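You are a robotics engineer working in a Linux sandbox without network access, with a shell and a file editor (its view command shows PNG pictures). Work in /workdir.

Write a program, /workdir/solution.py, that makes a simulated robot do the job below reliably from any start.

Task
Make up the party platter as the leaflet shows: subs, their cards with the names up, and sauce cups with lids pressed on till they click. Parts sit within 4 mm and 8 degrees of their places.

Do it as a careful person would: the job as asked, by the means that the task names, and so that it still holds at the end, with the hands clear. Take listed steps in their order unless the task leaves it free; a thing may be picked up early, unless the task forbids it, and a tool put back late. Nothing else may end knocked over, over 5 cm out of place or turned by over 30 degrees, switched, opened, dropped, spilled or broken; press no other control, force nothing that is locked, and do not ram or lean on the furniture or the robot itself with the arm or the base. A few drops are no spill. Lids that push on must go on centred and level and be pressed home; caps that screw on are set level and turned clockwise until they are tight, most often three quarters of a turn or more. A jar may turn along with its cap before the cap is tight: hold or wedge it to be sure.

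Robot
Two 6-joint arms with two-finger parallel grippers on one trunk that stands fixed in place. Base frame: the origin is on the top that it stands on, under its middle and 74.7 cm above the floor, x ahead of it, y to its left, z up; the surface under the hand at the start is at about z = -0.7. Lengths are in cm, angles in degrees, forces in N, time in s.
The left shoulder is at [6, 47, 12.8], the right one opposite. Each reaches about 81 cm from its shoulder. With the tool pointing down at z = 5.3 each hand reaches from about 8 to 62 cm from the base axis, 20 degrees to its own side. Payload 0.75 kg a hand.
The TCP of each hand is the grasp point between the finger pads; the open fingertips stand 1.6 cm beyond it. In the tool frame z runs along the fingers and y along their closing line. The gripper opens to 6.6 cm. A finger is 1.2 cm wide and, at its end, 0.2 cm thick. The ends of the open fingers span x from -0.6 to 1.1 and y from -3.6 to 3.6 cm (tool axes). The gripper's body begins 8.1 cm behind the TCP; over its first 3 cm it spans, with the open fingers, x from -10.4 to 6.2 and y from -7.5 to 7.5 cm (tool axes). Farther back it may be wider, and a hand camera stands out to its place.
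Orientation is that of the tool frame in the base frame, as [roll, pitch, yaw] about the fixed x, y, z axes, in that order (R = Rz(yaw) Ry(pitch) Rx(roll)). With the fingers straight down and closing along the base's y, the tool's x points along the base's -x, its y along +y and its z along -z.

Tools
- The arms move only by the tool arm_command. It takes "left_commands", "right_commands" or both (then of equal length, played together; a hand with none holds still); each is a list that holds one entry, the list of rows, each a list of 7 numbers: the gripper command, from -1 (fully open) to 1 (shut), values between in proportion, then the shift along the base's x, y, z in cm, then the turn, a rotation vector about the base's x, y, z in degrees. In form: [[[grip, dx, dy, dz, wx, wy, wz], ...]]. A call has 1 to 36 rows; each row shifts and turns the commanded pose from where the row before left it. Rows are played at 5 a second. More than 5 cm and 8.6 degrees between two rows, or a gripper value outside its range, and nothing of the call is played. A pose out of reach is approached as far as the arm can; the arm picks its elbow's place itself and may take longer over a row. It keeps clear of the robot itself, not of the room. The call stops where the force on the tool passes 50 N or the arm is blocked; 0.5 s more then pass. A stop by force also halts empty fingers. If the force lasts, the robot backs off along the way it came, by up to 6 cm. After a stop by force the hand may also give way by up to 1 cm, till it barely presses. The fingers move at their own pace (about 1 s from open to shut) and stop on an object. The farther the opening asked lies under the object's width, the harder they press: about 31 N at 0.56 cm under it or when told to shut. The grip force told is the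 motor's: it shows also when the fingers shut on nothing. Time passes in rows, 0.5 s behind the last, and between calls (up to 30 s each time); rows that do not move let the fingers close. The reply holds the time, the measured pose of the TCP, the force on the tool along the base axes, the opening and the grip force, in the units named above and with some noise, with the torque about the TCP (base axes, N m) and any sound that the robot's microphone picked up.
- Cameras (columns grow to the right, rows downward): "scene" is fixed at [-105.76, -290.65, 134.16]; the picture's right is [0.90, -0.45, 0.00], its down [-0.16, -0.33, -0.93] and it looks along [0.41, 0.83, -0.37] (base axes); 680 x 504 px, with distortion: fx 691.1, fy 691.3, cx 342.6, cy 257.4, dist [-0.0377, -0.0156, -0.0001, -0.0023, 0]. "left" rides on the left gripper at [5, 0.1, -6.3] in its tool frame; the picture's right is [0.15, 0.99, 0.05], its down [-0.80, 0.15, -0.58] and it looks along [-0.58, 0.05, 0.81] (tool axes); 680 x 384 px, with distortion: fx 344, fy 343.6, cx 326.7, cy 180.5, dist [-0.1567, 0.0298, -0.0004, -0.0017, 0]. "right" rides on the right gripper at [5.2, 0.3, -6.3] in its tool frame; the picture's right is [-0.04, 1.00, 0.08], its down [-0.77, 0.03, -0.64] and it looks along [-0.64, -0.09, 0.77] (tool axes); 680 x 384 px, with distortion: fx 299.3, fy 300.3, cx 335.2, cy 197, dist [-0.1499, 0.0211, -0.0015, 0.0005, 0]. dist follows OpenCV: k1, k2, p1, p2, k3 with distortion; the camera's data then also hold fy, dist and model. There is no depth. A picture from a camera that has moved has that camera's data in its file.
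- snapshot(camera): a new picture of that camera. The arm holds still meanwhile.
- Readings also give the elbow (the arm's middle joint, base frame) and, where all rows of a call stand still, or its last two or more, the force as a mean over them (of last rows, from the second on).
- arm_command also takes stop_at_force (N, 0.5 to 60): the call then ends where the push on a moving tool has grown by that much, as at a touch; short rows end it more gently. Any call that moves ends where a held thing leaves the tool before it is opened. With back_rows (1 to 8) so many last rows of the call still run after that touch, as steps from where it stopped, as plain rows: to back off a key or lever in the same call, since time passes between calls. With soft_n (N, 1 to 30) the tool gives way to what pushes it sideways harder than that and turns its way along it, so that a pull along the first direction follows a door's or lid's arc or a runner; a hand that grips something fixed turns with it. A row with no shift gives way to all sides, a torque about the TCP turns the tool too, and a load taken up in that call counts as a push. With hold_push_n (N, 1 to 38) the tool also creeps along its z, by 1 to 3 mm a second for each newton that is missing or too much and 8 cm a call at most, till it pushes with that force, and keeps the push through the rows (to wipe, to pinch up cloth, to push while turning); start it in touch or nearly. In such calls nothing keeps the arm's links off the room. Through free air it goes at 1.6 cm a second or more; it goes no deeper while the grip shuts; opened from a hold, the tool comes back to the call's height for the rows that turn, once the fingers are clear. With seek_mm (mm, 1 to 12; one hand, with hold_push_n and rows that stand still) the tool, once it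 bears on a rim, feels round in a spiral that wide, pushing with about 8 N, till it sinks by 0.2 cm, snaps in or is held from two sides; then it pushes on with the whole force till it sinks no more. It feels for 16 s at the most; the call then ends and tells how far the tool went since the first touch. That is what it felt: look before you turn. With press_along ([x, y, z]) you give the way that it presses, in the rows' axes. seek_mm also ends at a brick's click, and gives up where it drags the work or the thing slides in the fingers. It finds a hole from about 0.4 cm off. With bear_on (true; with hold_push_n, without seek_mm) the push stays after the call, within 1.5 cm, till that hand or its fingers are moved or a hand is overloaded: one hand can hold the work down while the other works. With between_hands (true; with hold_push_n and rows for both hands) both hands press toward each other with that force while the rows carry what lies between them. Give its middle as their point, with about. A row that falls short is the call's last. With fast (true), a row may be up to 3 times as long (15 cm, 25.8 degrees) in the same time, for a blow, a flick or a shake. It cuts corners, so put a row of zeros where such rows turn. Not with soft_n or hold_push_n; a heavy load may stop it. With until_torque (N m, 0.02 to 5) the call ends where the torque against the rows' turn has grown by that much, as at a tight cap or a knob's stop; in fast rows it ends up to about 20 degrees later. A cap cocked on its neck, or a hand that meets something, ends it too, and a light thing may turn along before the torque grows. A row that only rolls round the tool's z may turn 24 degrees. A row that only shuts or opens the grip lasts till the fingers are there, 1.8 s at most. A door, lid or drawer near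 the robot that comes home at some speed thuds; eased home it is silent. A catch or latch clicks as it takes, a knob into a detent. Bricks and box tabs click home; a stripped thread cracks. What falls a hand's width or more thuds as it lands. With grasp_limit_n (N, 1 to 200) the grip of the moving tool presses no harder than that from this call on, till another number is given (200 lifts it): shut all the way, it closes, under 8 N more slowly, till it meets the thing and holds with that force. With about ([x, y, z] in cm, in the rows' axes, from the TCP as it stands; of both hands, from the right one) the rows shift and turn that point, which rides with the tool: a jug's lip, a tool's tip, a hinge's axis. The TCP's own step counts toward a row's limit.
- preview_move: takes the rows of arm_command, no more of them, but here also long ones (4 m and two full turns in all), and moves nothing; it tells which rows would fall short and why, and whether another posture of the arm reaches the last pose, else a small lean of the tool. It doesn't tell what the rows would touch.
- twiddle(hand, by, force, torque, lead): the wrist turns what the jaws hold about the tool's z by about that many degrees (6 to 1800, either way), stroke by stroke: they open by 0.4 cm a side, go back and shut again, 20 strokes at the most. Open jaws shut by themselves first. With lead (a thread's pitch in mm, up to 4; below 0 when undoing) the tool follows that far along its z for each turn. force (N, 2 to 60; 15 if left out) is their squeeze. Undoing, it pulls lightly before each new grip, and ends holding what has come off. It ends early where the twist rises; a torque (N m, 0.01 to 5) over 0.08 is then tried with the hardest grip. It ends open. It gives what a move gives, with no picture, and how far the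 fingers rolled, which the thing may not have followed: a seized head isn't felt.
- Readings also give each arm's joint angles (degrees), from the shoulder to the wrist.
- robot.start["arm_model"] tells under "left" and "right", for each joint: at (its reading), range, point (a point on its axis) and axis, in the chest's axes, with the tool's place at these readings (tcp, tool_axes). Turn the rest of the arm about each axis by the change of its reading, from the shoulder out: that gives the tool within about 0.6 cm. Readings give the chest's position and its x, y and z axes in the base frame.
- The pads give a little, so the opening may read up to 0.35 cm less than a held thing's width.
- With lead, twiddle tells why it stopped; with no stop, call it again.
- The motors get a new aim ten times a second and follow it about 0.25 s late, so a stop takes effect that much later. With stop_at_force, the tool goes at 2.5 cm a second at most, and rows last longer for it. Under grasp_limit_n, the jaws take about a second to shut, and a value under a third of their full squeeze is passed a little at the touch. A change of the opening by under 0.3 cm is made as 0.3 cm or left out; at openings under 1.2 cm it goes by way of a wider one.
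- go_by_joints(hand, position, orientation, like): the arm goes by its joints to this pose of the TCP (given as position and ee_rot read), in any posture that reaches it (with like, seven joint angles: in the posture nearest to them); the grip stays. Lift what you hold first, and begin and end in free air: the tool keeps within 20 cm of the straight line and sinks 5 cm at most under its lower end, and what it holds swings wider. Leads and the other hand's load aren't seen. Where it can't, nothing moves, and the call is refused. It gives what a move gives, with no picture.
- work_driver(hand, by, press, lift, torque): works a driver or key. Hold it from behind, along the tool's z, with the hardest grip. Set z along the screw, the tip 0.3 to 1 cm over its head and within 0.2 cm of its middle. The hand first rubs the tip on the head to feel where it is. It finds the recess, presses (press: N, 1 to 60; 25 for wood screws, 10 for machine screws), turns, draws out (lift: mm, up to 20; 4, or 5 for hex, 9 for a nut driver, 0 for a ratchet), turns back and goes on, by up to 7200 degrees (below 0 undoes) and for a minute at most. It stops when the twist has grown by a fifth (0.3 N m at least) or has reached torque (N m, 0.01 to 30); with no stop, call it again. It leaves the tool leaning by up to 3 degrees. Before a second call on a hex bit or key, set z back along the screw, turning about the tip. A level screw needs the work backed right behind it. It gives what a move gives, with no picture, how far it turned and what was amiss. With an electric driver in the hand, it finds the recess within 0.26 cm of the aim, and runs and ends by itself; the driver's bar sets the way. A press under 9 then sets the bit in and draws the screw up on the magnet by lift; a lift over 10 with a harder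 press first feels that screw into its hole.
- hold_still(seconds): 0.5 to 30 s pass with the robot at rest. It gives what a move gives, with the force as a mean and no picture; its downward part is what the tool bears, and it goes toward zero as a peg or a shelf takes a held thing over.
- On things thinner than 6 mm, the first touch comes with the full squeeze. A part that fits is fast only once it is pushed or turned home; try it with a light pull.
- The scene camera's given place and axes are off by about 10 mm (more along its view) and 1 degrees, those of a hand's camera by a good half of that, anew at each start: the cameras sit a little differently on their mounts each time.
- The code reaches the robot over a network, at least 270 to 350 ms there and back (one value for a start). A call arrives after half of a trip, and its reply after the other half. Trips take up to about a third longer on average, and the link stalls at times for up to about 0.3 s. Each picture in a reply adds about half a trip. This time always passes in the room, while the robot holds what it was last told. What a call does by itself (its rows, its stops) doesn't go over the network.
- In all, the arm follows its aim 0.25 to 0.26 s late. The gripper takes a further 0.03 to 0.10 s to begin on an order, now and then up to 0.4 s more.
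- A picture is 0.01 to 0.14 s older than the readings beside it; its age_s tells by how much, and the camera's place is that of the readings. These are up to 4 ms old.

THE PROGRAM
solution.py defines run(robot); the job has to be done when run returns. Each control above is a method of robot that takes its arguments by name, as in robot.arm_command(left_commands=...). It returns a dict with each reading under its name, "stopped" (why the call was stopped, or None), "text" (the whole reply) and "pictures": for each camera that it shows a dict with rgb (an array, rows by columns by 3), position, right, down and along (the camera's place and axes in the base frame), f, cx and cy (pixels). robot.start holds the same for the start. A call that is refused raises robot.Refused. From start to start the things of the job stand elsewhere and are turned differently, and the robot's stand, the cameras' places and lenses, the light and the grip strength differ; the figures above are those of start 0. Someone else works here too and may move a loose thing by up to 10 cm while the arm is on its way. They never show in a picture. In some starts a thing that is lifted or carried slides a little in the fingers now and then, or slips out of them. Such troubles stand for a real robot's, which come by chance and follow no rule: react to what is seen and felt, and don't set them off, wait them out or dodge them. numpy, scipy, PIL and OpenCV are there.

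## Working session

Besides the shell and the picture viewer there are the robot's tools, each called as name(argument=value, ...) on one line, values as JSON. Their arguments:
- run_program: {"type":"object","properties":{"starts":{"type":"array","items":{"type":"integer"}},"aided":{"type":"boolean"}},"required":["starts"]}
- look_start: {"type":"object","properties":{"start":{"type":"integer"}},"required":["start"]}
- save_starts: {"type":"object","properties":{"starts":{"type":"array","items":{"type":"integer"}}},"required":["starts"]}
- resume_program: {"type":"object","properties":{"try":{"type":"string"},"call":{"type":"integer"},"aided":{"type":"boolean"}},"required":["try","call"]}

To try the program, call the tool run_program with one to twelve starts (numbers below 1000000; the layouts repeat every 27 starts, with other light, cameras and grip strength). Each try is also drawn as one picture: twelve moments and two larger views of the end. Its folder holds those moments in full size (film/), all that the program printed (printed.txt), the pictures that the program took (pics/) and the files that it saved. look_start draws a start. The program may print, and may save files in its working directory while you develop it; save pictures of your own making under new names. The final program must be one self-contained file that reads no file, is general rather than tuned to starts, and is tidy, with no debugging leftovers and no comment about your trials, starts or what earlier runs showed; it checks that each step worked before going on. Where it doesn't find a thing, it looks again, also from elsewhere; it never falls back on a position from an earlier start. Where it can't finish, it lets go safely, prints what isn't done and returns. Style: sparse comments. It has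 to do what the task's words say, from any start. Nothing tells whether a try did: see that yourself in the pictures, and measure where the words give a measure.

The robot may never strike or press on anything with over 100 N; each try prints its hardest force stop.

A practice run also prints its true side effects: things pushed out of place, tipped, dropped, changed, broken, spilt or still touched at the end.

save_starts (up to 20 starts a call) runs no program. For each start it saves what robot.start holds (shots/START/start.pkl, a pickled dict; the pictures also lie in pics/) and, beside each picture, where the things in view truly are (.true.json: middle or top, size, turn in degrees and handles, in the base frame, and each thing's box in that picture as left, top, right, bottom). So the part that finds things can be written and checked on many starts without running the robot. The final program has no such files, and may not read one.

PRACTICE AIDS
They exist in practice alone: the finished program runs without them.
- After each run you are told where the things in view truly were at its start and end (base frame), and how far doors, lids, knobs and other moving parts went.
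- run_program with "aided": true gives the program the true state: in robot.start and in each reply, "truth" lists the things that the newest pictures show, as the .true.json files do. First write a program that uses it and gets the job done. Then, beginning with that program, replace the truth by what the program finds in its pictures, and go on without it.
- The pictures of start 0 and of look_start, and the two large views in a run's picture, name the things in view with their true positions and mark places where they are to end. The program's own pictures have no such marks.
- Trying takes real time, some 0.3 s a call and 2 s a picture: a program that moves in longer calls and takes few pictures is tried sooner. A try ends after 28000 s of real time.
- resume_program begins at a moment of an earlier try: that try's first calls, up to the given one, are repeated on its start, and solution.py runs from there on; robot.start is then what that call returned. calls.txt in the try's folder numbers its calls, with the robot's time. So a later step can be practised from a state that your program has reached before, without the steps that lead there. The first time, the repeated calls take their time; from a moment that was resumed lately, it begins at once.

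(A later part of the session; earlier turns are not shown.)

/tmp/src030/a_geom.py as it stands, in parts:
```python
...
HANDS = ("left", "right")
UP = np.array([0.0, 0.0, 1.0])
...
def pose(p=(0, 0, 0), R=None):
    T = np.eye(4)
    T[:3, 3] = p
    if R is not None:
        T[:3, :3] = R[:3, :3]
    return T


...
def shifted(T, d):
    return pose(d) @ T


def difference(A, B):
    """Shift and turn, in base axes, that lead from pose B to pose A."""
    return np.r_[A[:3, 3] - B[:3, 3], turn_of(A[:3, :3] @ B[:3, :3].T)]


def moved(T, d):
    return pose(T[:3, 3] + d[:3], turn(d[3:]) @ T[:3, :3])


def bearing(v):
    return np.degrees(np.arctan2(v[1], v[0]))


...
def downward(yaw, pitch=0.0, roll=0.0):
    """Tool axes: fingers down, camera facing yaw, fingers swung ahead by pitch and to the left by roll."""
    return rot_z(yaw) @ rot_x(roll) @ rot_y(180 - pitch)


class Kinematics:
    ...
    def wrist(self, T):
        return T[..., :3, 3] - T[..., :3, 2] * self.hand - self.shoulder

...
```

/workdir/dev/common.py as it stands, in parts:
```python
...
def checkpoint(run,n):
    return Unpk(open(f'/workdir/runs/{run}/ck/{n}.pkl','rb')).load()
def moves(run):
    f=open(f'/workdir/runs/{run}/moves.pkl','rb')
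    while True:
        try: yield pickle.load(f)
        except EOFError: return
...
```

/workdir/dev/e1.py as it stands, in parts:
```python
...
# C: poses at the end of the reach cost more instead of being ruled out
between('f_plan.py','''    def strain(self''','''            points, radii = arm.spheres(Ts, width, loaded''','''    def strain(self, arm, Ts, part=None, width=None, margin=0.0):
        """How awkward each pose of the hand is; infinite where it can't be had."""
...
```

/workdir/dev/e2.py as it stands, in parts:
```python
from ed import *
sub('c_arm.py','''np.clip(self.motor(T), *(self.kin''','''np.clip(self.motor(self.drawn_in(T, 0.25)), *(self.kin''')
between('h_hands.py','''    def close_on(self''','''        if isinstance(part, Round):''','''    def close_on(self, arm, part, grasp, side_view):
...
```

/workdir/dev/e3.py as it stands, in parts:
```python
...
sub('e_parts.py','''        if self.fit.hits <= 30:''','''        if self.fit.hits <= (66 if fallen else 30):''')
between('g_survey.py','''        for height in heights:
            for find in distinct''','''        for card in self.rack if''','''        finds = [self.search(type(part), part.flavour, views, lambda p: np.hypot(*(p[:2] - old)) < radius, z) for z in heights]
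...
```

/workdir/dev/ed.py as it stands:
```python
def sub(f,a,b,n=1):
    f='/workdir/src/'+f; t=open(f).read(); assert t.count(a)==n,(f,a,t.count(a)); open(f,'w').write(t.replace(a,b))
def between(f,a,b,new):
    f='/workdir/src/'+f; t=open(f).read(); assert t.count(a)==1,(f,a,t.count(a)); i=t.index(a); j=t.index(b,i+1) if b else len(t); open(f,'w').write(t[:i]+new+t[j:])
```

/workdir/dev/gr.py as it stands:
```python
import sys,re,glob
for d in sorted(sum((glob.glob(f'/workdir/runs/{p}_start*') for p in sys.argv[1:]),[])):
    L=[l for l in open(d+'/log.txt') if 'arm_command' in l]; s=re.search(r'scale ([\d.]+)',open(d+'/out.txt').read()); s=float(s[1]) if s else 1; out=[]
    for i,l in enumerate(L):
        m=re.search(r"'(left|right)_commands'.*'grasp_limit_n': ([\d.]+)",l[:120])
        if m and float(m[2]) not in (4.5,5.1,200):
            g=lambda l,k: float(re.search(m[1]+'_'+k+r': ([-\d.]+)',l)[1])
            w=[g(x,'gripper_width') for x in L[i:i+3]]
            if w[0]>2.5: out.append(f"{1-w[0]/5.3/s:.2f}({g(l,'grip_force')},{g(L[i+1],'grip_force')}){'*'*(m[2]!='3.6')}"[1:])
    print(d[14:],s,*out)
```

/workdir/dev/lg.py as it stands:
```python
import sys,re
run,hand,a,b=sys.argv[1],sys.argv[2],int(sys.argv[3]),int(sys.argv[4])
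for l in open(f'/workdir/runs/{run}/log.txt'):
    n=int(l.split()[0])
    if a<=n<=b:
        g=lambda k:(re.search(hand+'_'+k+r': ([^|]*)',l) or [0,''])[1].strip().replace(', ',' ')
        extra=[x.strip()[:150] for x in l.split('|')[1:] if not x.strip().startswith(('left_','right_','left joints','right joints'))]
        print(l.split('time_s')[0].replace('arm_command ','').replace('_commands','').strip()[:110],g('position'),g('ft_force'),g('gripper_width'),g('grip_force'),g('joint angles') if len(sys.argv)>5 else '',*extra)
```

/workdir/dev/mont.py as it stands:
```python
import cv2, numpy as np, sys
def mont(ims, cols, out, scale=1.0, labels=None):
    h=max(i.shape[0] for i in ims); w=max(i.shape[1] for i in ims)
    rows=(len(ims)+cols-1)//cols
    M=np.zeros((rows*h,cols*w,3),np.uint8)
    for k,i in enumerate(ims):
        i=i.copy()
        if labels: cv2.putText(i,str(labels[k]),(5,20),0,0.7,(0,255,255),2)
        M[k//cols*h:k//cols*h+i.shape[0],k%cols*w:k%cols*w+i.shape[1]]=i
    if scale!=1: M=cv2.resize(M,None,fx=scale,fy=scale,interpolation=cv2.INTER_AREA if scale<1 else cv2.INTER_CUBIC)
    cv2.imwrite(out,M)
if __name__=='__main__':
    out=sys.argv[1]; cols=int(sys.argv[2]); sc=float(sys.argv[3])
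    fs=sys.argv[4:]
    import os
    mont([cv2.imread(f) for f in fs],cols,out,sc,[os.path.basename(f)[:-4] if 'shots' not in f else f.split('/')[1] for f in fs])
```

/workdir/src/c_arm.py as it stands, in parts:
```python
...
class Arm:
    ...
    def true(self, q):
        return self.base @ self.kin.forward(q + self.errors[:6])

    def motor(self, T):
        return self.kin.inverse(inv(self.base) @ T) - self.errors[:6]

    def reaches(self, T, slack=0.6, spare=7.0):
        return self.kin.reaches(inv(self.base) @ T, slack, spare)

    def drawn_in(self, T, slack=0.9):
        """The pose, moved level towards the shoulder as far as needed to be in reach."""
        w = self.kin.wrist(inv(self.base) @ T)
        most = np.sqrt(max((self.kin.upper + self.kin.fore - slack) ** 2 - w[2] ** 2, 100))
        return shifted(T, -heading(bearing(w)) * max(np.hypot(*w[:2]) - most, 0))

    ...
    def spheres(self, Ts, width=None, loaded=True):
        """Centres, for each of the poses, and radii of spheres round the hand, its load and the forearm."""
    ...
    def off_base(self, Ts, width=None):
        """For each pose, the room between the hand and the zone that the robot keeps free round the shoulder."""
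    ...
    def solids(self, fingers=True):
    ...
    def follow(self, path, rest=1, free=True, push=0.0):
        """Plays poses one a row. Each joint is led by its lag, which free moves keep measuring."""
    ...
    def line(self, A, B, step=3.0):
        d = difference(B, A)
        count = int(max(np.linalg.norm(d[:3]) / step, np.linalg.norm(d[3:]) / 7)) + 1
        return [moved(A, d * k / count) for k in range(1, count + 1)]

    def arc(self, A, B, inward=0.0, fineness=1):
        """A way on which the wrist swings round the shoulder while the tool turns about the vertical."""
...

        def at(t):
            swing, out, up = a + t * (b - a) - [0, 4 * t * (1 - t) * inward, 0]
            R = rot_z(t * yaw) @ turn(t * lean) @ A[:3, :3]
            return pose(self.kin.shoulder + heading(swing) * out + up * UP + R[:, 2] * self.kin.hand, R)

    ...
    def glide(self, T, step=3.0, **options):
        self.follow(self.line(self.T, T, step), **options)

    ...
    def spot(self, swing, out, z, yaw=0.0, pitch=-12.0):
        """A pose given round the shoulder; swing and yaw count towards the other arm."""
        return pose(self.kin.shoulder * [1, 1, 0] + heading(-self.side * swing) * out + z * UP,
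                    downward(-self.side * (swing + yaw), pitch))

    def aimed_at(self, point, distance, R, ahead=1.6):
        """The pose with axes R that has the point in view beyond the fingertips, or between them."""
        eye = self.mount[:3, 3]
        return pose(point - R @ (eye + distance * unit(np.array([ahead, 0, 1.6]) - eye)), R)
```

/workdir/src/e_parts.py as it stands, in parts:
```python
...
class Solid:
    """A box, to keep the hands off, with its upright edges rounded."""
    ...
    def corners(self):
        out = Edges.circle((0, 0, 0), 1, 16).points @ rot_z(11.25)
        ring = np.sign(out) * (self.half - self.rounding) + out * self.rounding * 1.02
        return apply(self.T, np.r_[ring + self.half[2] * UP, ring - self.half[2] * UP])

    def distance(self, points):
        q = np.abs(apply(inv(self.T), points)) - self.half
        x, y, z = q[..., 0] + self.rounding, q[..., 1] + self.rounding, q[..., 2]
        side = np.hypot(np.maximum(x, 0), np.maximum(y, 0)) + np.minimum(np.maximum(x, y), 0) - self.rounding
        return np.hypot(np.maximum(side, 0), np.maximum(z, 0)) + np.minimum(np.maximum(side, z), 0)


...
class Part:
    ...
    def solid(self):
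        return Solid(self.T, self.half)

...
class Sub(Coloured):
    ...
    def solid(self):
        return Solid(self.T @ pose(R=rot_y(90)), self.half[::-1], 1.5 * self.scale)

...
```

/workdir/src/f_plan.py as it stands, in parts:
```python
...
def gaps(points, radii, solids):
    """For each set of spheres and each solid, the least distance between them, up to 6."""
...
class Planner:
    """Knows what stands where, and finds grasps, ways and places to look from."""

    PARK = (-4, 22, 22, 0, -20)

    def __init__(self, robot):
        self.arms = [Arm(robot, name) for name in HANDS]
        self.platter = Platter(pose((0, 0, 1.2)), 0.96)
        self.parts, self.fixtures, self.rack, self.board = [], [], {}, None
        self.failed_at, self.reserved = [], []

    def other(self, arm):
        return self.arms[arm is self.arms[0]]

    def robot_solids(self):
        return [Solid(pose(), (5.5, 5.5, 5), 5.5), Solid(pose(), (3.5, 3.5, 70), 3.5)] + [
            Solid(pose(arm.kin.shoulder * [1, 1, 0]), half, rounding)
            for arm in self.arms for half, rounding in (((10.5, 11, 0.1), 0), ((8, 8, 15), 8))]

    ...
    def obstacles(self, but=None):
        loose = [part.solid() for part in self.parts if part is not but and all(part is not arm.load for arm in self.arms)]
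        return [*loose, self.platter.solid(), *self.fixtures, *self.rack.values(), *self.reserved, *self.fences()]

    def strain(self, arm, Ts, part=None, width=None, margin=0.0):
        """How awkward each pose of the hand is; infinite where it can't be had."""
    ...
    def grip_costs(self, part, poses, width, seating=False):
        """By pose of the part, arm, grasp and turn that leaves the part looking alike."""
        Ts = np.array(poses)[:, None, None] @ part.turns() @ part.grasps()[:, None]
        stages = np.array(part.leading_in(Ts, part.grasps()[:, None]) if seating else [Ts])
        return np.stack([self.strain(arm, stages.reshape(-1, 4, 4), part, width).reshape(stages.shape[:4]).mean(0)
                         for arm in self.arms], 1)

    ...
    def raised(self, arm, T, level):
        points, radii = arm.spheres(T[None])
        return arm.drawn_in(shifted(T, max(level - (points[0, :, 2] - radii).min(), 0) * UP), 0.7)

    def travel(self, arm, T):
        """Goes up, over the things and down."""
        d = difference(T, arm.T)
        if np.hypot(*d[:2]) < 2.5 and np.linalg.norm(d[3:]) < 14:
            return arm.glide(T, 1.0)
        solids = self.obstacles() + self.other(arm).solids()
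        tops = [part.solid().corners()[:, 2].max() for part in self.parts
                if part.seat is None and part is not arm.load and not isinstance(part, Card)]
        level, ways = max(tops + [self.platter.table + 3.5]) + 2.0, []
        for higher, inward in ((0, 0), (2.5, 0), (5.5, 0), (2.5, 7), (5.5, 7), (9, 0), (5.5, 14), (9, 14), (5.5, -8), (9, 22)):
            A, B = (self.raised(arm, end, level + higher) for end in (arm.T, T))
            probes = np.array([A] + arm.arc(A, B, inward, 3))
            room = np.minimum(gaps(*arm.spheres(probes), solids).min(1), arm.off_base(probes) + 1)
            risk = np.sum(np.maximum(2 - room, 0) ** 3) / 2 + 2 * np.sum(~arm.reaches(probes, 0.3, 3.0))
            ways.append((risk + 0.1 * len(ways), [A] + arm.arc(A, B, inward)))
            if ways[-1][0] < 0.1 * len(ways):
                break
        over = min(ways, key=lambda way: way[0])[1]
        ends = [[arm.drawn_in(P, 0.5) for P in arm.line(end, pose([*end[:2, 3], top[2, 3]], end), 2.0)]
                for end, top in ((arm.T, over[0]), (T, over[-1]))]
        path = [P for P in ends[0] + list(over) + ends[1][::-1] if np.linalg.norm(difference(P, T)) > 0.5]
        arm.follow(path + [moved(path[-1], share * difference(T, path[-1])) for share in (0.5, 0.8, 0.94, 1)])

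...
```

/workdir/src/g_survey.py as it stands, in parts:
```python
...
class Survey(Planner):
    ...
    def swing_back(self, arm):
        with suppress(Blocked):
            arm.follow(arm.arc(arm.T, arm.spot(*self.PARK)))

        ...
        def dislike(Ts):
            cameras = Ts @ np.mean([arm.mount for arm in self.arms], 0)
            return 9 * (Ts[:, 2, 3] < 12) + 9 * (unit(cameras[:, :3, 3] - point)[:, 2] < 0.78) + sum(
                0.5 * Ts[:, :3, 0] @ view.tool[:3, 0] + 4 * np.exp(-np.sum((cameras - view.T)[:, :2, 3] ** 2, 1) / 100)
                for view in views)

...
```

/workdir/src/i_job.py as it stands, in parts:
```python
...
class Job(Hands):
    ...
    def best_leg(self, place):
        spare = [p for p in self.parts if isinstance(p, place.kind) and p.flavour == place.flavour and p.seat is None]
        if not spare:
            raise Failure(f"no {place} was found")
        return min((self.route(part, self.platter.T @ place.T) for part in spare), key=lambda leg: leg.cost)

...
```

```bash
cd /workdir; cat dev/common.py; sed -n '/^class Kinematics/,$p' src/a_geom.py; python3 dev/gr.py 039 | cut -c1-150; python3 dev/lg.py 039_start121 left 171 175 | cut -c1-100;  python3 dev/lg.py 039_start121 left 245 247 j| cut -c1-250;  python3 dev/lg.py 039_start121 right 243 251 j | cut -c1-250; python3 dev/lg.py 039_start122 left 518 518 j | cut -c1-250
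```

```text
import sys, pickle, glob, json, os
sys.path.insert(0,'/workdir/dev')
from mont import mont
for _f in sorted(glob.glob('/workdir/src/[a-w]_*.py')):
    exec(compile(open(_f).read(),_f,'exec'))
np.set_printoptions(precision=2,suppress=True,linewidth=200)
def load(run):
    L=pickle.load(open(f'/workdir/runs/{run}/log.pkl','rb'))
    return L
def bgr(rgb): return np.ascontiguousarray(rgb[...,::-1])
def Tcam(c): return pose(c['position'],Rotation.from_matrix(np.c_[c['right'],c['down'],c['along']]).as_matrix())
def Tread(r,h): return pose(r[h+'_position'],Rotation.from_euler('xyz',r[h+'_ee_rot'],degrees=True).as_matrix())
def proj(c,T,P):
    Q=apply(inv(T),P); x=Q[...,0]/Q[...,2]; y=Q[...,1]/Q[...,2]
    k1,k2,p1,p2,k3=c['dist']; r2=x*x+y*y; g=1+k1*r2+k2*r2*r2
    return np.stack([(x*g+2*p1*x*y+p2*(r2+2*x*x))*c['f']+c['cx'],(y*g+p1*(r2+2*y*y)+2*p2*x*y)*c['fy']+c['cy']],-1)
class _R: pass
def world(run):
    L=load(run); r=_R(); r.start=L['start']
    arms=[Arm(r,h) for h in HANDS]
    for a,e in zip(arms,L['errors']): a.set_errors(e)
    views=[]
    for d in L['views']:
        v=View.__new__(View); v.__dict__.update(d); v.layers={}; v.grey=as_bytes(v.rgb.astype(np.float32).mean(2)); v.free=np.ones(v.grey.shape,np.uint8)
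        arms[HANDS.index(v.hand)].locate(v); views.append(v)
    return L,arms,views,Platter(*L['platter'])
def runs(p): return sorted((os.path.basename(d) for d in glob.glob(f'/workdir/runs/{p}_start*')),key=lambda s:int(s.split('start')[1]))
def truths(L,pl):
    tp=[t for t in L['truth'] if 'platter' in t['name']][0]
    off=pl.T[:3,3]-tp['centre']-np.array([0,0,pl.HEIGHT*pl.scale/2])
    return [dict(t,c=np.array(t['centre'])+off) for t in L['truth']]
def draw(im,v,model,T,col=(0,255,255),k=1):
    for e,*_ in model(v,apply(inv(T),v.T[:3,3])):
        P=apply(T,e.points)
        for p in v.project(P)[v.sees(P)]: cv2.circle(im,tuple(np.round(((p+.5)*k-.5)*8).astype(int)),10,col,-1,cv2.LINE_AA,3)
class Unpk(pickle.Unpickler):
    def persistent_load(s, n): return None if n == 'spy' else globals()[n]
def picture_of(run, n, cache={}):
    if run not in cache:
        cache[run]={}
        for h in HANDS:
            shots=[int(l.split()[0]) for l in open(f'/workdir/runs/{run}/log.txt') if l.split()[1]=='snapshot' and h in l]
            files=sorted(glob.glob(f'/workdir/runs/{run}/pics/*_{h}.png'),key=lambda f:int(os.path.basename(f).split('_')[0]))
            cache[run].update(zip(shots,files[-len(shots):]))
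    return np.ascontiguousarray(cv2.imread(cache[run][n])[...,::-1])
def records(run):
    f=open(f'/workdir/runs/{run}/rec.pkl','rb'); seen={}
    while True:
        try: r=Unpk(f).load()
        except EOFError: return
        if r['name']=='platter_in': seen.setdefault(r['n'],r['fit'].T)
        r['P']=seen.get(r['n']); r['run']=run
        yield r
def views_of(r):
    out=[]
    for d in r['views']:
        v=View.__new__(View); v.__dict__.update(d); v.rgb=picture_of(r['run'],v.n); v.layers={}; v.grey=as_bytes(v.rgb.astype(np.float32).mean(2)); v.free=cv2.imdecode(d['free'],0); out.append(v)
    return out
def checkpoint(run,n):
    return Unpk(open(f'/workdir/runs/{run}/ck/{n}.pkl','rb')).load()
def moves(run):
    f=open(f'/workdir/runs/{run}/moves.pkl','rb')
    while True:
        try: yield pickle.load(f)
        except EOFError: return
def view_at(job,run,n,cache={}):
    if run not in cache:
        cache[run]={}
        for h in HANDS:
            shots=[int(l.split()[0]) for l in open(f'/workdir/runs/{run}/log.txt') if l.split()[1]=='snapshot' and h in l]
            files=sorted(glob.glob(f'/workdir/runs/{run}/pics/*_{h}.png'),key=lambda f:int(os.path.basename(f).split('_')[0]))
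            cache[run].update(zip(shots,files[-len(shots):]))
    if n not in cache[run]: return None
    f=cache[run][n]; h=f[:-4].split('_')[-1]; j=json.load(open(f[:-3]+'json')); j['rgb']=cv2.imread(f)[...,::-1]
    arm=job.arms[HANDS.index(h)]; r=_R(); r.snapshot=lambda camera:{'pictures':{h:j}}; arm.robot=r; arm.width=6.45
    v=arm.look(); v.n=n; return v
class Kinematics:
    """Waist, shoulder, elbow and a spherical wrist; both arms count their angles alike."""

    def __init__(self, model, chest):
        points = np.array(model["point"]) + chest
        self.shoulder = points[1]
        upper = points[3] - points[1]
        self.upper = np.linalg.norm(upper)
        self.fore = np.linalg.norm(points[5] - points[3])
        self.hand = np.linalg.norm(np.array(model["tcp"]) + chest - points[5])
        out = heading(bearing(points[5] - points[1]))
        self.crank = np.degrees(np.arctan2(upper @ out, upper[2])) - model["at"][1]
        self.limits = np.array(model["range"])[[0, 1, 3, 4, 5, 6]]

    def chain(self, q):
        """Tool pose, and a point and an axis for each joint."""
        R0 = rot_z(q[0])
        elbow = self.shoulder + (R0 @ rot_y(q[1] + self.crank))[:, 2] * self.upper
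        R2 = R0 @ rot_y(q[1] + q[2])
        wrist = elbow + R2[:, 2] * self.fore
        R3 = R2 @ rot_z(q[3])
        R5 = R3 @ rot_y(q[4]) @ rot_z(q[5])
        points = np.array([self.shoulder, self.shoulder, elbow, wrist, wrist, wrist])
        axes = np.array([UP, R0[:, 1], R0[:, 1], R2[:, 2], R3[:, 1], R5[:, 2]])
        return pose(wrist + R5[:, 2] * self.hand, R5), points, axes

    def forward(self, q):
        return self.chain(q)[0]

    def wrist(self, T):
        return T[..., :3, 3] - T[..., :3, 2] * self.hand - self.shoulder

    def inverse(self, T):
        w = self.wrist(T)
        d = np.linalg.norm(w, axis=-1)
        bend = np.arccos(np.clip((d * d - self.upper ** 2 - self.fore ** 2) / (2 * self.upper * self.fore), -1, 1))
        lean = np.arccos(w[..., 2] / d) - np.arctan2(self.fore * np.sin(bend), self.upper + self.fore * np.cos(bend))
        swing = np.arctan2(w[..., 1], w[..., 0])
        M = Rotation.from_euler("zy", -np.stack([swing, lean + bend], -1)).as_matrix() @ T[..., :3, :3]
        q = [swing, lean, bend, np.arctan2(M[..., 1, 2], M[..., 0, 2]), np.arccos(np.clip(M[..., 2, 2], -1, 1)),
             np.arctan2(M[..., 2, 1], -M[..., 2, 0])]
        return np.degrees(np.stack(q, -1)) + [0, -self.crank, self.crank, 0, 0, 0]

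    def reaches(self, T, slack, spare):
        q = self.inverse(T)
        inside = np.all((q > self.limits[:, 0] + spare) & (q < self.limits[:, 1] - spare), -1)
        near = np.linalg.norm(self.wrist(T), axis=-1) < self.upper + self.fore - slack
        return near & inside & (q[..., 2] < 160) & (q[..., 4] > 15) & (np.abs(q[..., 3]) < 100)
039_start108 0.998 .06(2.4,2.6) .07(2.7,2.8) .13(0.8,5.4) .08(3.7,3.6) .11(8.1,4.9) .11(5.1,4.8) .11(2.4,4.9) .12(1.6,4.5)
039_start113 0.992 .09(2.4,2.8) .07(2.1,2.2) .04(3.7,1.7) .06(2.1,2.0) .00(3.1,1.8) .06(2.2,2.2) .08(2.9,2.6)
039_start115 0.952 .05(2.6,2.8) .06(1.9,2.5) .08(2.6,2.4) .04(1.8,2.4) .06(2.1,2.0) .06(3.0,2.7) .09(3.2,3.3) .06(2.5,3.2)
039_start117 0.947 .08(3.6,3.9) .08(3.1,3.2) .05(1.8,3.1) .08(3.0,3.1) .05(3.4,3.0) .07(3.8,4.0) .05(2.4,2.6) .05(2.9,3.4) .05(2.4,2.9) .05(2.5,2.2) .
039_start120 0.993 .11(2.8,5.8) .11(10.3,4.6) .10(4.8,4.5) .06(3.7,4.8) .08(3.4,3.5) .13(1.0,5.5) .07(3.1,3.5)
039_start121 0.976 .04(5.1,4.4) .01(3.2,3.0) .02(2.7,2.4) .01(2.6,3.0) .03(3.1,3.3) .04(3.0,3.6) .04(4.2,3.9)
039_start122 1.024 .02(2.7,2.4) .07(1.5,5.7) .02(2.7,2.1) .05(3.2,3.2) .02(1.6,2.3) .07(3.3,4.3)
039_start123 0.954 .05(8.2,4.2) .06(4.5,3.8) .04(3.2,3.2) .02(3.0,2.2) .06(4.5,4.9)* .04(3.0,3.0) .04(3.5,3.2)
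039_start125 0.88 .07(3.7,3.8) .07(3.9,4.3) .05(2.5,2.3) .06(3.6,3.6) .06(3.1,3.4) .08(3.2,4.1) .09(3.5,3.9)
039_start128 0.939 .05(3.4,3.7) .03(1.8,2.0) .05(3.5,3.2) .03(3.0,2.4) .05(3.2,4.0) .04(3.0,2.8) .04(2.8,2.5) .05(3.4,4.1)
039_start129 1.029 .14(0.4,5.1) .14(9.0,4.5) .13(5.3,4.0) .11(2.5,2.5) .14(4.7,4.4) .12(4.8,3.6) .14(4.5,4.2) .14(1.2,4.0)
039_start132 0.965 .10(1.4,3.6) .13(7.9,4.7) .14(7.8,5.6) .12(3.2,5.1) .13(9.8,4.2) .12(1.3,4.5) .08(2.6,2.6) .12(1.9,3.8)
171 {'left': (12, -1.0)} None [33.92 25.95 4.29] [0.4 -0.8 2.7] 6.57 0.1  head pan, tilt: [-2.1, 60.
172 {'left': (4, 1.0), 'grasp_limit_n': 3.6} None [33.88 26.05 4.15] [0.5 -0.5 2.1] 0.0 8.9  head pa
173 {'left': (2, 1.0)} None [33.88 26.05 4.15] [0.7 -0.7 1.0] 0.0 10.0  head pan, tilt: [-2.1, 60.5]
174 {'left': (1, 0.24)} None [33.89 26.03 4.13] [0.8 -0.6 0.0] 2.5 0.0  head pan, tilt: [-2.1, 60.5]
175 {'left': (22, -1.0)} None [28.82 42.64 10.78] [3.4 -1.0 0.6] 6.55 0.0  head pan, tilt: [-2.1, 60
245 snapshot {'camera': 'right'} None taken     
246 {'right': (36, -1.0)} stopped in row 12 (right hand): the force on the tool passed its limit at 58 N (the  [33.0 -3.29 9.85] [2.8 -6.7 0.9] 6.6 0.0 [62.5 40.8 0.0 53.0 -2.2 77.5 -35.9] head pan, tilt: [-2.1, 60.5] stops so far: 1, the hardest at 
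247 {'right': (26, -1.0)} stopped in row 6 (right hand): the force on the tool passed its limit at 59 N (the r [29.9 -5.88 10.33] [1.7 -7.2 1.9] 6.6 0.1 [66.0 40.9 0.0 52.4 -0.9 75.3 -31.7] head pan, tilt: [-2.1, 60.5] stops so far: 2, the hardest at
243 {'left': (1, -1.0)} None [29.48 -0.47 5.65] [0.6 -1.4 2.0] 6.6 0.0 [80.6 38.6 0.0 80.1 -55.0 72.4 107.8] head pan, tilt: [-2.1, 60.5]
244 snapshot {'camera': 'left'} None taken     
245 snapshot {'camera': 'right'} None taken     
246 {'right': (36, -1.0)} stopped in row 12 (right hand): the force on the tool passed its limit at 58 N (the  [26.56 -4.39 18.35] [-1.8 -4.4 -1.7] 6.6 0.1 [80.7 12.7 0.0 93.2 -46.9 66.9 90.8] head pan, tilt: [-2.1, 60.5] stops so far: 1, the hardest
247 {'right': (26, -1.0)} stopped in row 6 (right hand): the force on the tool passed its limit at 59 N (the r [24.09 -6.54 18.42] [-0.3 -3.0 -1.2] 6.6 0.1 [80.2 2.9 0.0 104.1 -40.9 56.7 84.3] head pan, tilt: [-2.1, 60.5] stops so far: 2, the hardest
248 {'right': (21, -1.0)} stopped in row 6 (right hand): the force on the tool passed its limit at 62 N (the r [22.61 -7.96 18.76] [-1.5 -2.7 -0.7] 6.6 0.0 [76.7 -3.6 0.0 108.9 -27.9 49.9 70.1] head pan, tilt: [-2.1, 60.5] stops so far: 3, the hardes
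249 {'right': (18, -1.0)} stopped in row 7 (right hand): the arm was blocked (hand on the other arm); the comm [22.24 -8.73 19.02] [-0.1 -1.8 0.6] 6.6 0.0 [69.5 -4.9 0.0 107.2 -6.7 51.5 46.4] head pan, tilt: [-2.1, 60.5] stops so far: 4, the hardest 
250 {'right': (17, -1.0)} stopped in row 7 (right hand): the force on the tool passed its limit at 50 N (the r [24.61 -13.49 18.69] [4.5 -36.2 2.5] 6.13 0.1 [59.0 -6.6 0.0 107.7 4.6 60.3 32.6] head pan, tilt: [-2.1, 60.5] stops so far: 5, the hardest
251 {'right': (16, -1.0)} None [23.6 -44.64 23.17] [1.6 1.7 -1.0] 6.6 0.0 [-2.2 -20.7 0.0 113.6 9.3 109.0 -3.8] head pan, tilt: [-2.1, 60.5] stops so far: 5, the hardest at 62 N
518 {'left': (36, -1.0)} None [11.43 -16.05 12.85] [1.7 10.8 -0.7] 6.56 0.0 [95.1 52.5 0.0 33.0 -34.2 79.3 69.1] left hand out of reach, approached as far as the arm can: row 25 (row 25: the arm would meet the robot's body; short by 1.7 cm and 1.0 de
```

View /workdir/runs/039_start122/film.png

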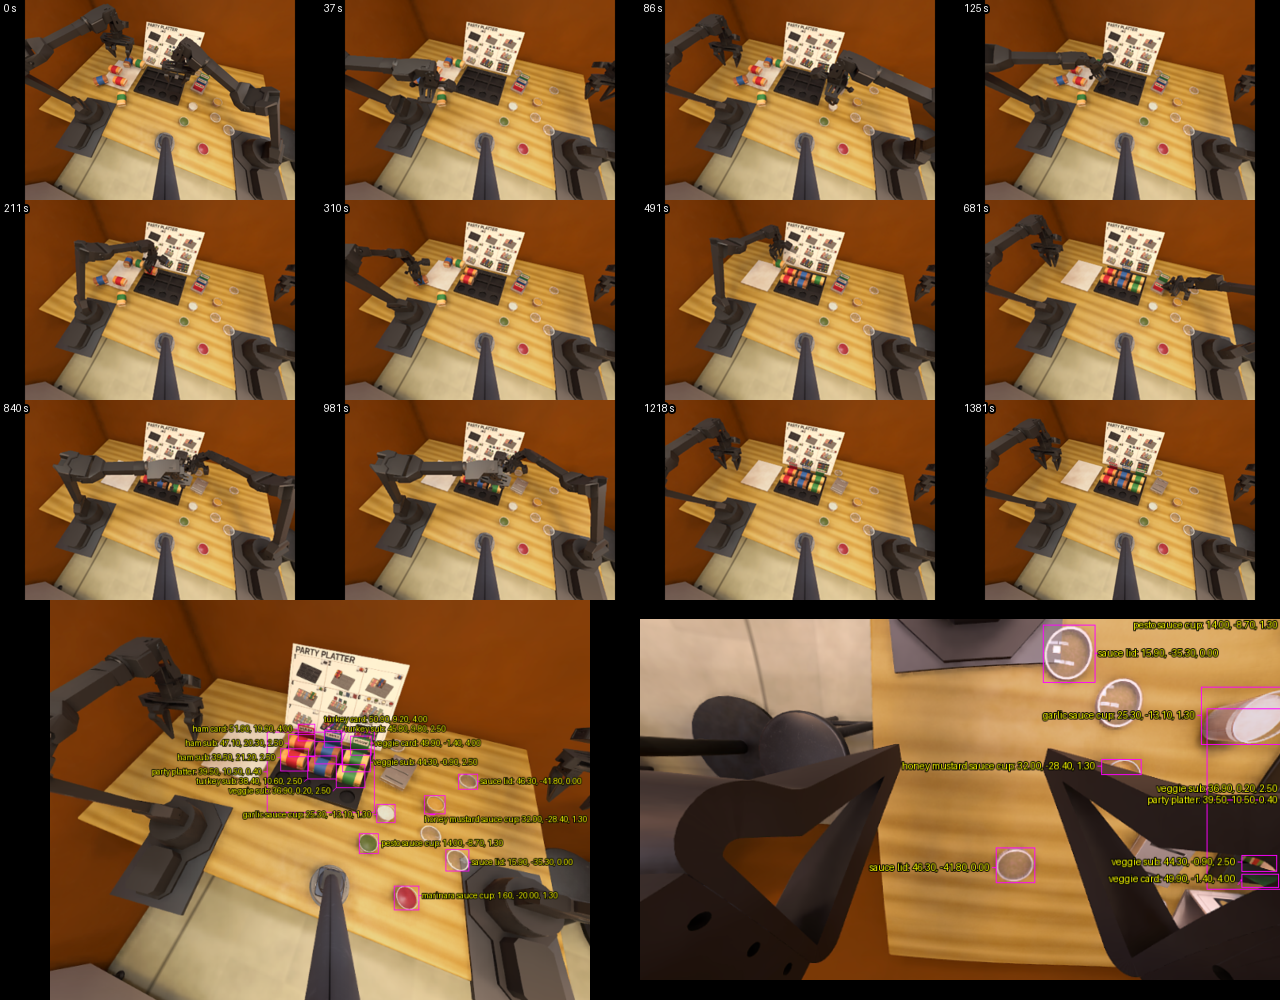

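```bash
cd /workdir/dev; cat > /tmp/t.py <<'E'
from common import *
job,steps,n=checkpoint('039_start121',245)
L,R=job.arms
for a in job.arms: print(a.name,a.T[:3,3],'z',a.T[:3,2],'x',a.T[:3,0],'wrist',a.kin.wrist(a.T)+a.kin.shoulder)
m=[m for m in moves('039_start121') if m['n']==246][0]
Ts=np.array([R.T]+[R.true(q) for q in m['want']])
g=gaps(*R.spheres(Ts),L.solids())
for T,x in list(zip(Ts,g))[:16]: print(T[:3,3],x.min().round(1),x.argmin())
E
PYTHONPATH=. python3 /tmp/t.py
cat > clr.py <<'E'
# least clearance between the arms over all moves
from common import *
for run in sum((runs(p) for p in sys.argv[1:]),[]):
    ck=sorted(int(os.path.basename(f)[:-4]) for f in glob.glob(f'/workdir/runs/{run}/ck/*.pkl'))
    job,_,_=checkpoint(run,ck[0]); out=[]
    for m in moves(run):
        a=job.arms[HANDS.index(m['hand'])]; o=job.other(a); a.load=None; a.width=a.asked=o.width=6.6
        Ts=np.array([a.true(q) for q in m['want']])
        g=gaps(*a.spheres(Ts),o.solids(False)).min()
        mast=gaps(*a.spheres(Ts),job.robot_solids()[:2]).min()
        if g<0.8: out.append(f"{m['n']}:{g:.1f}"+'!'*bool(m['stopped']))
        if mast<3: out.append(f"M{m['n']}:{mast:.1f}"+'!'*bool(m['stopped']))
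        a.q=m['q']
    print(run,*out[:14])
E
python3 clr.py 031 039
```

```text
031_start1
031_start2 M163:2.0 M182:2.3 M227:-0.2! M235:-0.1 M265:3.0 M266:3.0 M267:3.0 M268:3.0 M296:2.1 M300:2.3 M301:2.6 M303:2.7 M305:2.9 M306:2.8
031_start3 M146:1.9 M147:1.9 M151:1.9 M152:1.9 M153:1.9 M154:1.9 M155:1.9 M157:0.6 M162:0.6 M316:-1.5 M317:-1.4 M318:0.5 M320:0.7 M321:0.7
031_start6 M267:2.2 M271:2.1 M272:2.2 M274:2.2 M276:2.3 M277:2.9 M279:1.5 M281:1.6 M282:1.6 M284:1.9 M285:2.0 M314:-1.5 M315:-1.4 M317:0.7
031_start11 M112:1.1 M114:1.3 M115:1.3 M117:1.2 M118:1.2 M149:2.2 163:0.2 M163:2.3 M242:2.8 M244:2.6 M246:2.9 M250:2.8 M252:2.7 M253:2.7
031_start22 M164:1.2 M624:2.8
031_start27 M110:2.5 M112:2.0 M114:2.2 M115:2.2 M116:2.2 M117:2.2 M118:2.2 M120:2.2 M121:2.2 M151:-1.1! M160:-2.8! M162:-0.8 M165:1.6 M171:2.2
031_start91 M350:-1.1 M351:-0.9 M352:0.9 M354:0.8 M355:0.8 M356:0.8 M357:0.8 M358:1.0 M366:2.0
039_start108 M110:3.0 M112:2.3 M113:2.4 M115:2.0 M116:2.0 M119:2.1 M120:2.1 M153:1.0 M154:1.0 M158:1.0 M159:1.0 M161:-0.5 M164:-0.5 M302:1.8
039_start113 M112:0.4 M114:0.4 M115:0.5 M116:0.5 M119:0.6 M120:0.5 122:0.5 137:-0.7 M268:2.6 M272:2.1 M273:2.1 M275:1.9 M277:1.9 M278:2.9
039_start115 M155:2.8 M167:2.9 M209:2.6 M210:2.6 M220:2.6 M222:2.1 M224:1.4 M225:1.4 M226:1.4 M227:1.4 M230:1.3 M231:1.3 M291:1.9 M292:1.9
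039_start117 M190:2.7 M209:2.7 M297:-0.1! M305:0.0 M353:0.6 M361:2.2 M415:-1.2 M417:3.0 M443:2.9
039_start120 M122:2.8 M137:2.6 M225:2.5 M241:2.6 M312:-0.8 M313:-0.8 M314:0.9 M316:0.7 M317:0.7 M318:0.7 M319:0.7 M320:0.9 M329:1.8 M494:2.4
039_start121 246:-1.8! M280:-3.1! M281:-2.0 M298:2.9! 301:-1.5 302:-1.5 303:-1.5 304:-1.5 305:-1.5 306:-1.5 307:-2.8 308:-2.0 309:-2.0 310:-2.7
039_start122 215:-0.2 M263:2.9 M279:2.8 M294:-1.6 M295:-1.3 M296:0.5 M298:0.8 M299:1.0 M300:1.1 M309:1.9 M343:-1.3 M344:-1.1 M346:0.7 M347:0.9
039_start123 M243:2.5 M259:2.4 M311:-1.3 M312:-1.1 M314:0.6 M315:0.6 M316:0.8 M325:1.8 M620:0.3 M685:1.3 M686:1.3 M688:1.3 M689:1.3 M690:1.3
039_start125 M490:2.9
039_start128 M121:2.3 M135:2.3 M235:2.9 M236:2.9 M248:1.6 M250:1.7 M251:1.7 M254:2.0 M255:2.0 M257:3.0 M280:2.8 M290:2.9 M292:1.9 M294:1.6
039_start129 M268:0.6 M276:2.3 M288:2.9
039_start132 234:0.7 M325:2.7 M342:2.7 M503:1.2 M505:1.2 M506:1.2 M507:1.2 M508:1.2 M509:0.9 M512:1.1 M513:1.0 M516:2.5 M531:2.3 M558:2.4Traceback (most recent call last):
  File "/tmp/t.py", line 1, in <module>
    from common import *
  File "/workdir/dev/common.py", line 3, in <module>
    from mont import mont
  File "/workdir/dev/mont.py", line 1, in <module>
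    import cv2, numpy as np, sys
ModuleNotFoundError: No module named 'cv2'
```

```bash
cd /workdir/dev; python3 - < /tmp/t.py; python3 - <<'E'
from common import *
job,steps,n=checkpoint('039_start122',507)
L,R=job.arms
print(L.kin.limits.T)
for k in (509,518):
    m=[m for m in moves('039_start122') if m['n']==k][0]
    Ts=np.array([L.true(q) for q in m['want']]+[L.true(m['q'])])
    g=gaps(*L.spheres(Ts),job.robot_solids()[:2])
    for T,x in list(zip(Ts,g))[::-4][::-1]: print(T[:3,3],L.kin.wrist(T)+L.kin.shoulder,x)
    print(Ts[-2][:3,3],m['want'][-1])
cup=[p for p in job.parts if p.flavour=='marinara'][0]
here=job.grip_costs(cup,[cup.T],cup.opening)[0]
print(here.min(2))
leg=job.best_leg(steps[4][0]); T=cup.T@leg.grasp; print(leg.arm.name,leg.arm.motor(T),leg.arm.kin.wrist(T)+leg.arm.kin.shoulder)
E
```

```text
left [36.97  0.95  8.74] z [ 0.1  -0.02 -0.99] x [ 0.09  1.   -0.01] wrist [34.99  1.33 28.62]
right [28.45  1.26  5.75] z [ 0.8  -0.05 -0.6 ] x [-0.6   0.04 -0.8 ] wrist [12.55  2.28 17.8 ]
[28.45  1.26  5.75] 0.7 0
[28.45  1.26  7.53] 1.7 0
[28.45  1.26  9.31] 1.5 9
[28.45  1.26 11.1 ] 0.4 9
[28.45  1.26 12.88] 0.2 9
[28.45  1.26 14.66] 0.1 9
[28.45  1.26 16.44] 0.1 0
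[28.45  1.26 18.22] 0.1 0
[28.45  1.26 18.22] 0.1 0
[29.88 -2.99 17.88] -1.8 0
[30.87 -7.07 17.56] 0.6 0
[ 31.47 -10.94  17.27] 0.5 2
[ 31.73 -14.58  17.01] 0.7 2
[ 31.68 -17.98  16.78] 2.4 2
[ 31.36 -21.13  16.59] 5.0 2
[ 30.84 -24.01  16.43] 6.0 0
[[-175. -104.    2. -175. -105. -175.]
 [ 175.   70.  178.  175.  126.  175.]]
[23.36 -2.48 18.04] [13.55 -0.33 35.31] [6.   5.04]
[11.54 -9.83 16.77] [-0.47 -5.04 32.  ] [ 6.   -6.25]
[ -3.27 -13.29  15.98] [-16.46  -5.33  28.69] [6.   1.76]
[ -7.42 -13.67  12.43] [-20.72  -4.87  24.45] [6.   5.17]
[ -7.42 -13.67   6.46] [-20.72  -4.87  18.48] [4.88 5.17]
[ 10.79 -10.39  16.66] [-1.4  -5.55 31.72] [ 6.   -6.58]
[ -7.42 -13.67   5.6 ] [-116.55   57.59   41.65   50.03   78.45  -91.89]
[27.53 48.54 21.9 ] [34.29 49.12 40.69] [6. 6.]
[38.65 38.23 18.55] [41.79 38.26 38.27] [6. 6.]
[43.94 23.72 15.89] [43.35 23.91 35.85] [6. 6.]
[42.26  8.12 13.94] [38.05  9.17 33.44] [6. 6.]
[33.9  -5.38 12.68] [26.41 -2.83 31.02] [6. 6.]
[ 20.46 -14.11  12.06] [10.23 -9.55 28.6 ] [6.   2.55]
[  4.49 -16.42  12.04] [-7.8  -9.5  26.18] [ 6.   -1.45]
[ -7.36 -13.66  12.35] [-20.68  -4.87  24.37] [6.   5.13]
[ -7.36 -13.66   6.47] [-20.68  -4.87  18.49] [4.85 5.13]
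[ 11.66 -16.18  12.43] [ -0.03 -10.41  27.56] [ 6.   -3.92]
[ -7.36 -13.66   5.63] [-116.51   57.51   41.74   50.03   78.45  -91.91]
[[13.44  2.06 10.38   inf   inf   inf   inf   inf   inf  3.5   4.67]
 [ 1.96  1.25  0.7   0.31  0.08  0.    0.21  0.81  1.78  3.26  4.84]]
left [ -87.1    51.3    52.15  -30.37   46.95 -131.59] [ 8.08 -9.45 18.9 ]
```

```bash
cd /workdir; for x in "031_start2 227" "031_start27 151" "031_start27 160" "039_start117 297" "039_start121 280" "039_start121 298"; do set -- $x; grep "^$2 " runs/$1/log.txt | tr '|' '\n' | grep -E "^[0-9]|reach" | cut -c1-260; done; cd dev; python3 - <<'E'
from common import *
for run,k in (('031_start2',227),('031_start27',151),('031_start27',160),('039_start117',297),('039_start121',280),('031_start3',316),('039_start122',294),('039_start117',415)):
    ck=sorted(int(os.path.basename(f)[:-4]) for f in glob.glob(f'/workdir/runs/{run}/ck/*.pkl'))
    job,_,_=checkpoint(run,ck[0])
    m=[m for m in moves(run) if m['n']==k][0]; a=job.arms[HANDS.index(m['hand'])]
    Ts=np.array([a.true(q) for q in m['want']]+[a.true(m['q'])]); P,r=a.spheres(Ts)
    d=job.robot_solids()[1].distance(P)-r; i,j=np.unravel_index(d.argmin(),d.shape)
    print(run,k,a.name,i,len(Ts),j,P[i,j],r[j],d.min().round(1),d[-1].min().round(1),Ts[i,:3,3])
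E
```

```text
227 arm_command {'right_commands': (36, -1.0)} None time_s: 459.3 
 right hand out of reach, approached as far as the arm can: row 30 (row 30: the arm would meet the robot's body; short by 3.0 cm and 2.0 degrees) 
151 arm_command {'right_commands': (36, -1.0)} None time_s: 304.1 
 right hand out of reach, approached as far as the arm can: row 32 (row 32: the arm would meet the robot's body; short by 3.5 cm and 2.0 degrees) 
160 arm_command {'right_commands': (16, -1.0)} None time_s: 325.4 
 right hand out of reach, approached as far as the arm can: row 3 (row 3: the arm would meet the robot's body; short by 4.0 cm and 4.0 degrees) 
297 arm_command {'right_commands': (36, -1.0)} None time_s: 560.4 
 right hand out of reach, approached as far as the arm can: row 30 (row 30: the arm would meet the robot's body; short by 0.3 cm and 0.0 degrees) 
280 arm_command {'left_commands': (25, -1.0)} None time_s: 567.4 
 left hand out of reach, approached as far as the arm can: row 3 (row 3: joint 5 at its end (1 is at the shoulder); short by 0.7 cm and 3.0 degrees) 
298 arm_command {'left_commands': (29, -1.0)} stopped in row 21 (left hand): the arm was blocked (hand on the other arm); the commanded pose is now the measured one time_s: 618.7 
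 left hand out of reach, approached as far as the arm can: row 20 (row 20: the arm would meet the other arm; short by 0.4 cm and 0.0 degrees) 
031_start2 227 right 29 41 10 [-1.39 -3.59 18.85] 0.58 -0.2 -0.1 [ 0.14 -7.44 17.81]
031_start27 151 right 30 42 2 [-1.49 -2.06 19.94] 0.1 -1.1 -0.8 [ 0.01 -5.32 20.87]
031_start27 160 right 3 16 3 [-0.77 -0.3  19.71] 0.1 -2.8 -0.8 [-3.73  1.73 20.59]
039_start117 297 right 29 42 10 [-1.73 -3.61 19.  ] 0.58 -0.1 0.0 [-0.2  -7.46 17.96]
039_start121 280 left 0 23 39 [ 5.26 -1.12 31.35] 5.0 -3.1 -2.0 [13.22  8.75 15.88]
031_start3 316 left 32 33 39 [ 4.13  5.56 45.1 ] 5.0 -1.6 -1.6 [14.05 -0.44 28.8 ]
039_start122 294 left 30 32 39 [ 4.25  5.4  45.  ] 5.0 -1.6 -1.5 [14.2  -0.49 28.67]
039_start117 415 right 23 36 33 [ 3.83 -1.18 24.81] 1.7 -1.2 3.0 [ 8.02 -6.3  16.21]
```

```bash
cd /workdir/dev; cp -r ../src /tmp/src039; python3 - <<'E'
from ed import *
sub('f_plan.py','''        return [Solid(pose(), (5.5, 5.5, 5), 5.5), Solid(pose(), (3.5, 3.5, 70), 3.5)] + [''',
'''        """The mast, drawn out backwards as neither arm gets round it, and the arms' stands."""
        return [Solid(pose(), (5.5, 5.5, 5), 5.5), Solid(pose((-37, 0, 0)), (40, 4.5, 70), 4.5)] + [''')
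between('f_plan.py','    def travel(self, arm, T):',None,'''    def way(self, arm, T):
        """The risk and the poses of the best way up, over the things and down."""
        mate = self.other(arm).solids()
        solids = self.obstacles() + mate
        tops = [part.solid().corners()[:, 2].max() for part in self.parts
                if part.seat is None and part is not arm.load and not isinstance(part, Card)]
        level, ways = max(tops + [self.platter.table + 3.5]) + 2.0, []
        for higher, inward in self.DETOURS:
            A, B = (self.raised(arm, end, level + higher) for end in (arm.T, T))
            up, down = ([arm.drawn_in(P, 0.5) for P in arm.line(end, pose([*end[:2, 3], top[2, 3]], end), 2.0)]
                        for end, top in ((arm.T, A), (T, B)))
            probes = np.array([A] + arm.arc(A, B, inward, 3))
            room = np.r_[np.minimum(gaps(*arm.spheres(probes), solids).min(1), arm.off_base(probes) + 1),
                         gaps(*arm.spheres(np.array(up + down)), mate).min(1)]
            risk = np.sum(np.maximum(2 - room, 0) ** 3) / 2 + 2 * np.sum(~arm.reaches(probes, 0.3, 3.0))
            ways.append((risk + 0.1 * len(ways), up + [A] + arm.arc(A, B, inward) + down[::-1]))
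            if risk < 0.1:
                break
        return min(ways, key=lambda way: way[0])

    def travel(self, arm, T):
        d = difference(T, arm.T)
        if np.hypot(*d[:2]) < 2.5 and np.linalg.norm(d[3:]) < 14:
            return arm.glide(T, 1.0)
        path = [P for P in self.way(arm, T)[1] if np.linalg.norm(difference(P, T)) > 0.5]
        arm.follow(path + [moved(path[-1], share * difference(T, path[-1])) for share in (0.5, 0.8, 0.94, 1)])

    def vantage(self, arm, point, distance, dislike=None):
        """A pose from which the hand's camera shows the point. dislike gives further costs of poses."""
        ahead, mate = bearing(point - arm.kin.shoulder), self.other(arm)
        options = np.array(list(itertools.product((1, 1.35, 1.8, 2.3), (1.6, -0.6), range(-160, 161, 20), range(-45, 55, 14))))
        Ts = np.array([arm.aimed_at(point, distance * farther, downward(ahead + yaw, pitch), x)
                       for farther, x, yaw, pitch in options])
        cost = self.strain(arm, Ts, margin=2.0) / 3 + 3 * options[:, 0] + 0.8 * (options[:, 1] < 0)
        Ts, cost = Ts[cost < 40], cost[cost < 40]
        if not len(Ts):
            return self.home(arm)
        # Either hand has to be able to rise past the other.
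        room = [gaps(*arm.spheres(shifted(Ts, by)), mate.solids()).min(1) + np.linalg.norm(by) / 10
                for by in [5 * mate.T[:3, 2], *np.outer(range(-8, 17, 4), UP)]]
        cost += np.exp(5 - 1.3 * np.min(room, 0)) + np.abs(arm.motor(Ts) - arm.q).max(1) / 300
        return Ts[np.argmin(cost + (dislike(Ts) if dislike else 0))] if cost.min() < 40 else self.home(arm)

    @staticmethod
    def home(arm):
        return arm.spot(-4, 22, 22, 0, -20)

    def park(self, arm):
        """Takes the arm home, after the other one if that stands in its way."""
        if np.linalg.norm(difference(arm.T, self.home(arm))) > 8:
            mate, risk = self.other(arm), self.way(arm, self.home(arm))[0]
            if risk > 12 and np.linalg.norm((arm.T - mate.T)[:2, 3]) < 25 and self.way(mate, self.home(mate))[0] < risk / 2:
                self.travel(mate, self.home(mate))
            self.travel(arm, self.home(arm))
''')
sub('f_plan.py','    PARK = (-4, 22, 22, 0, -20)\n','''    # How much higher a way runs than it must, and how much nearer to the shoulder.
    DETOURS = ((0, 0), (2.5, 0), (5.5, 0), (2.5, 7), (5.5, 7), (9, 0), (0, 14), (5.5, 14), (9, 14), (5.5, -8), (9, 22))
''')
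sub('g_survey.py','arm.spot(*self.PARK)','self.home(arm)')
sub('c_arm.py','''        def at(t):
            swing, out, up = a + t * (b - a) - [0, 4 * t * (1 - t) * inward, 0]
''','''        def at(share):
            t = share ** 2 * (3 - 2 * share) if inward else share
            swing, out, up = a + t * (b - a) - [0, 4 * share * (1 - share) * inward, 0]
''')
E
grep -n "PARK\|margin" ../src/*.py | cut -c1-120; python3 - <<'E'
from common import *
import time
job,steps,n=checkpoint('039_start121',245)
L,R=job.arms
for a in job.arms: t=time.time(); r,p=job.way(a,job.home(a)); print(a.name,r,len(p),gaps(*a.spheres(np.array(p)),job.other(a).solids()).min(1)[:16],time.time()-t)
E
```

```text
../src/b_vision.py:55:    def clear(self, P, px=None, margin=3):
../src/b_vision.py:60:            ok &= (px[..., k] > margin) & (px[..., k] < self.size[k] - 1 - margin)
../src/e_parts.py:466:            options.append((fit.merit * self.margin_share(views, fit.T) ** 4, self.scale, fit.T))
../src/e_parts.py:478:    def margin_share(self, views, T):
../src/e_parts.py:479:        """How much of the sheet's margin is no darker than what lies beyond it."""
../src/e_parts.py:519:    """The white cutting board beside the platter, with a margin."""
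../src/f_plan.py:66:    def strain(self, arm, Ts, part=None, width=None, margin=0.0):
../src/f_plan.py:79:                         (points[..., 2] - radii)[:, radii > 1].min(1) - self.platter.table] - margi
../src/f_plan.py:80:            room = np.c_[room, arm.off_base(Ts, width) - margin / 2]
../src/f_plan.py:176:        cost = self.strain(arm, Ts, margin=2.0) / 3 + 3 * options[:, 0] + 0.8 * (options[:, 1] < 0)
left 0.22199999231024198 20 [1.4  1.4  2.46 4.52 6.   6.   6.   6.   6.   6.   6.   6.   6.   6.   6.   6.  ] 0.08813667297363281
right 18.4740093041216 21 [1.71 1.55 1.55 1.05 0.43 0.51 0.5  2.61 4.08 6.   6.   6.   6.   6.   6.   6.  ] 0.08560752868652344
```

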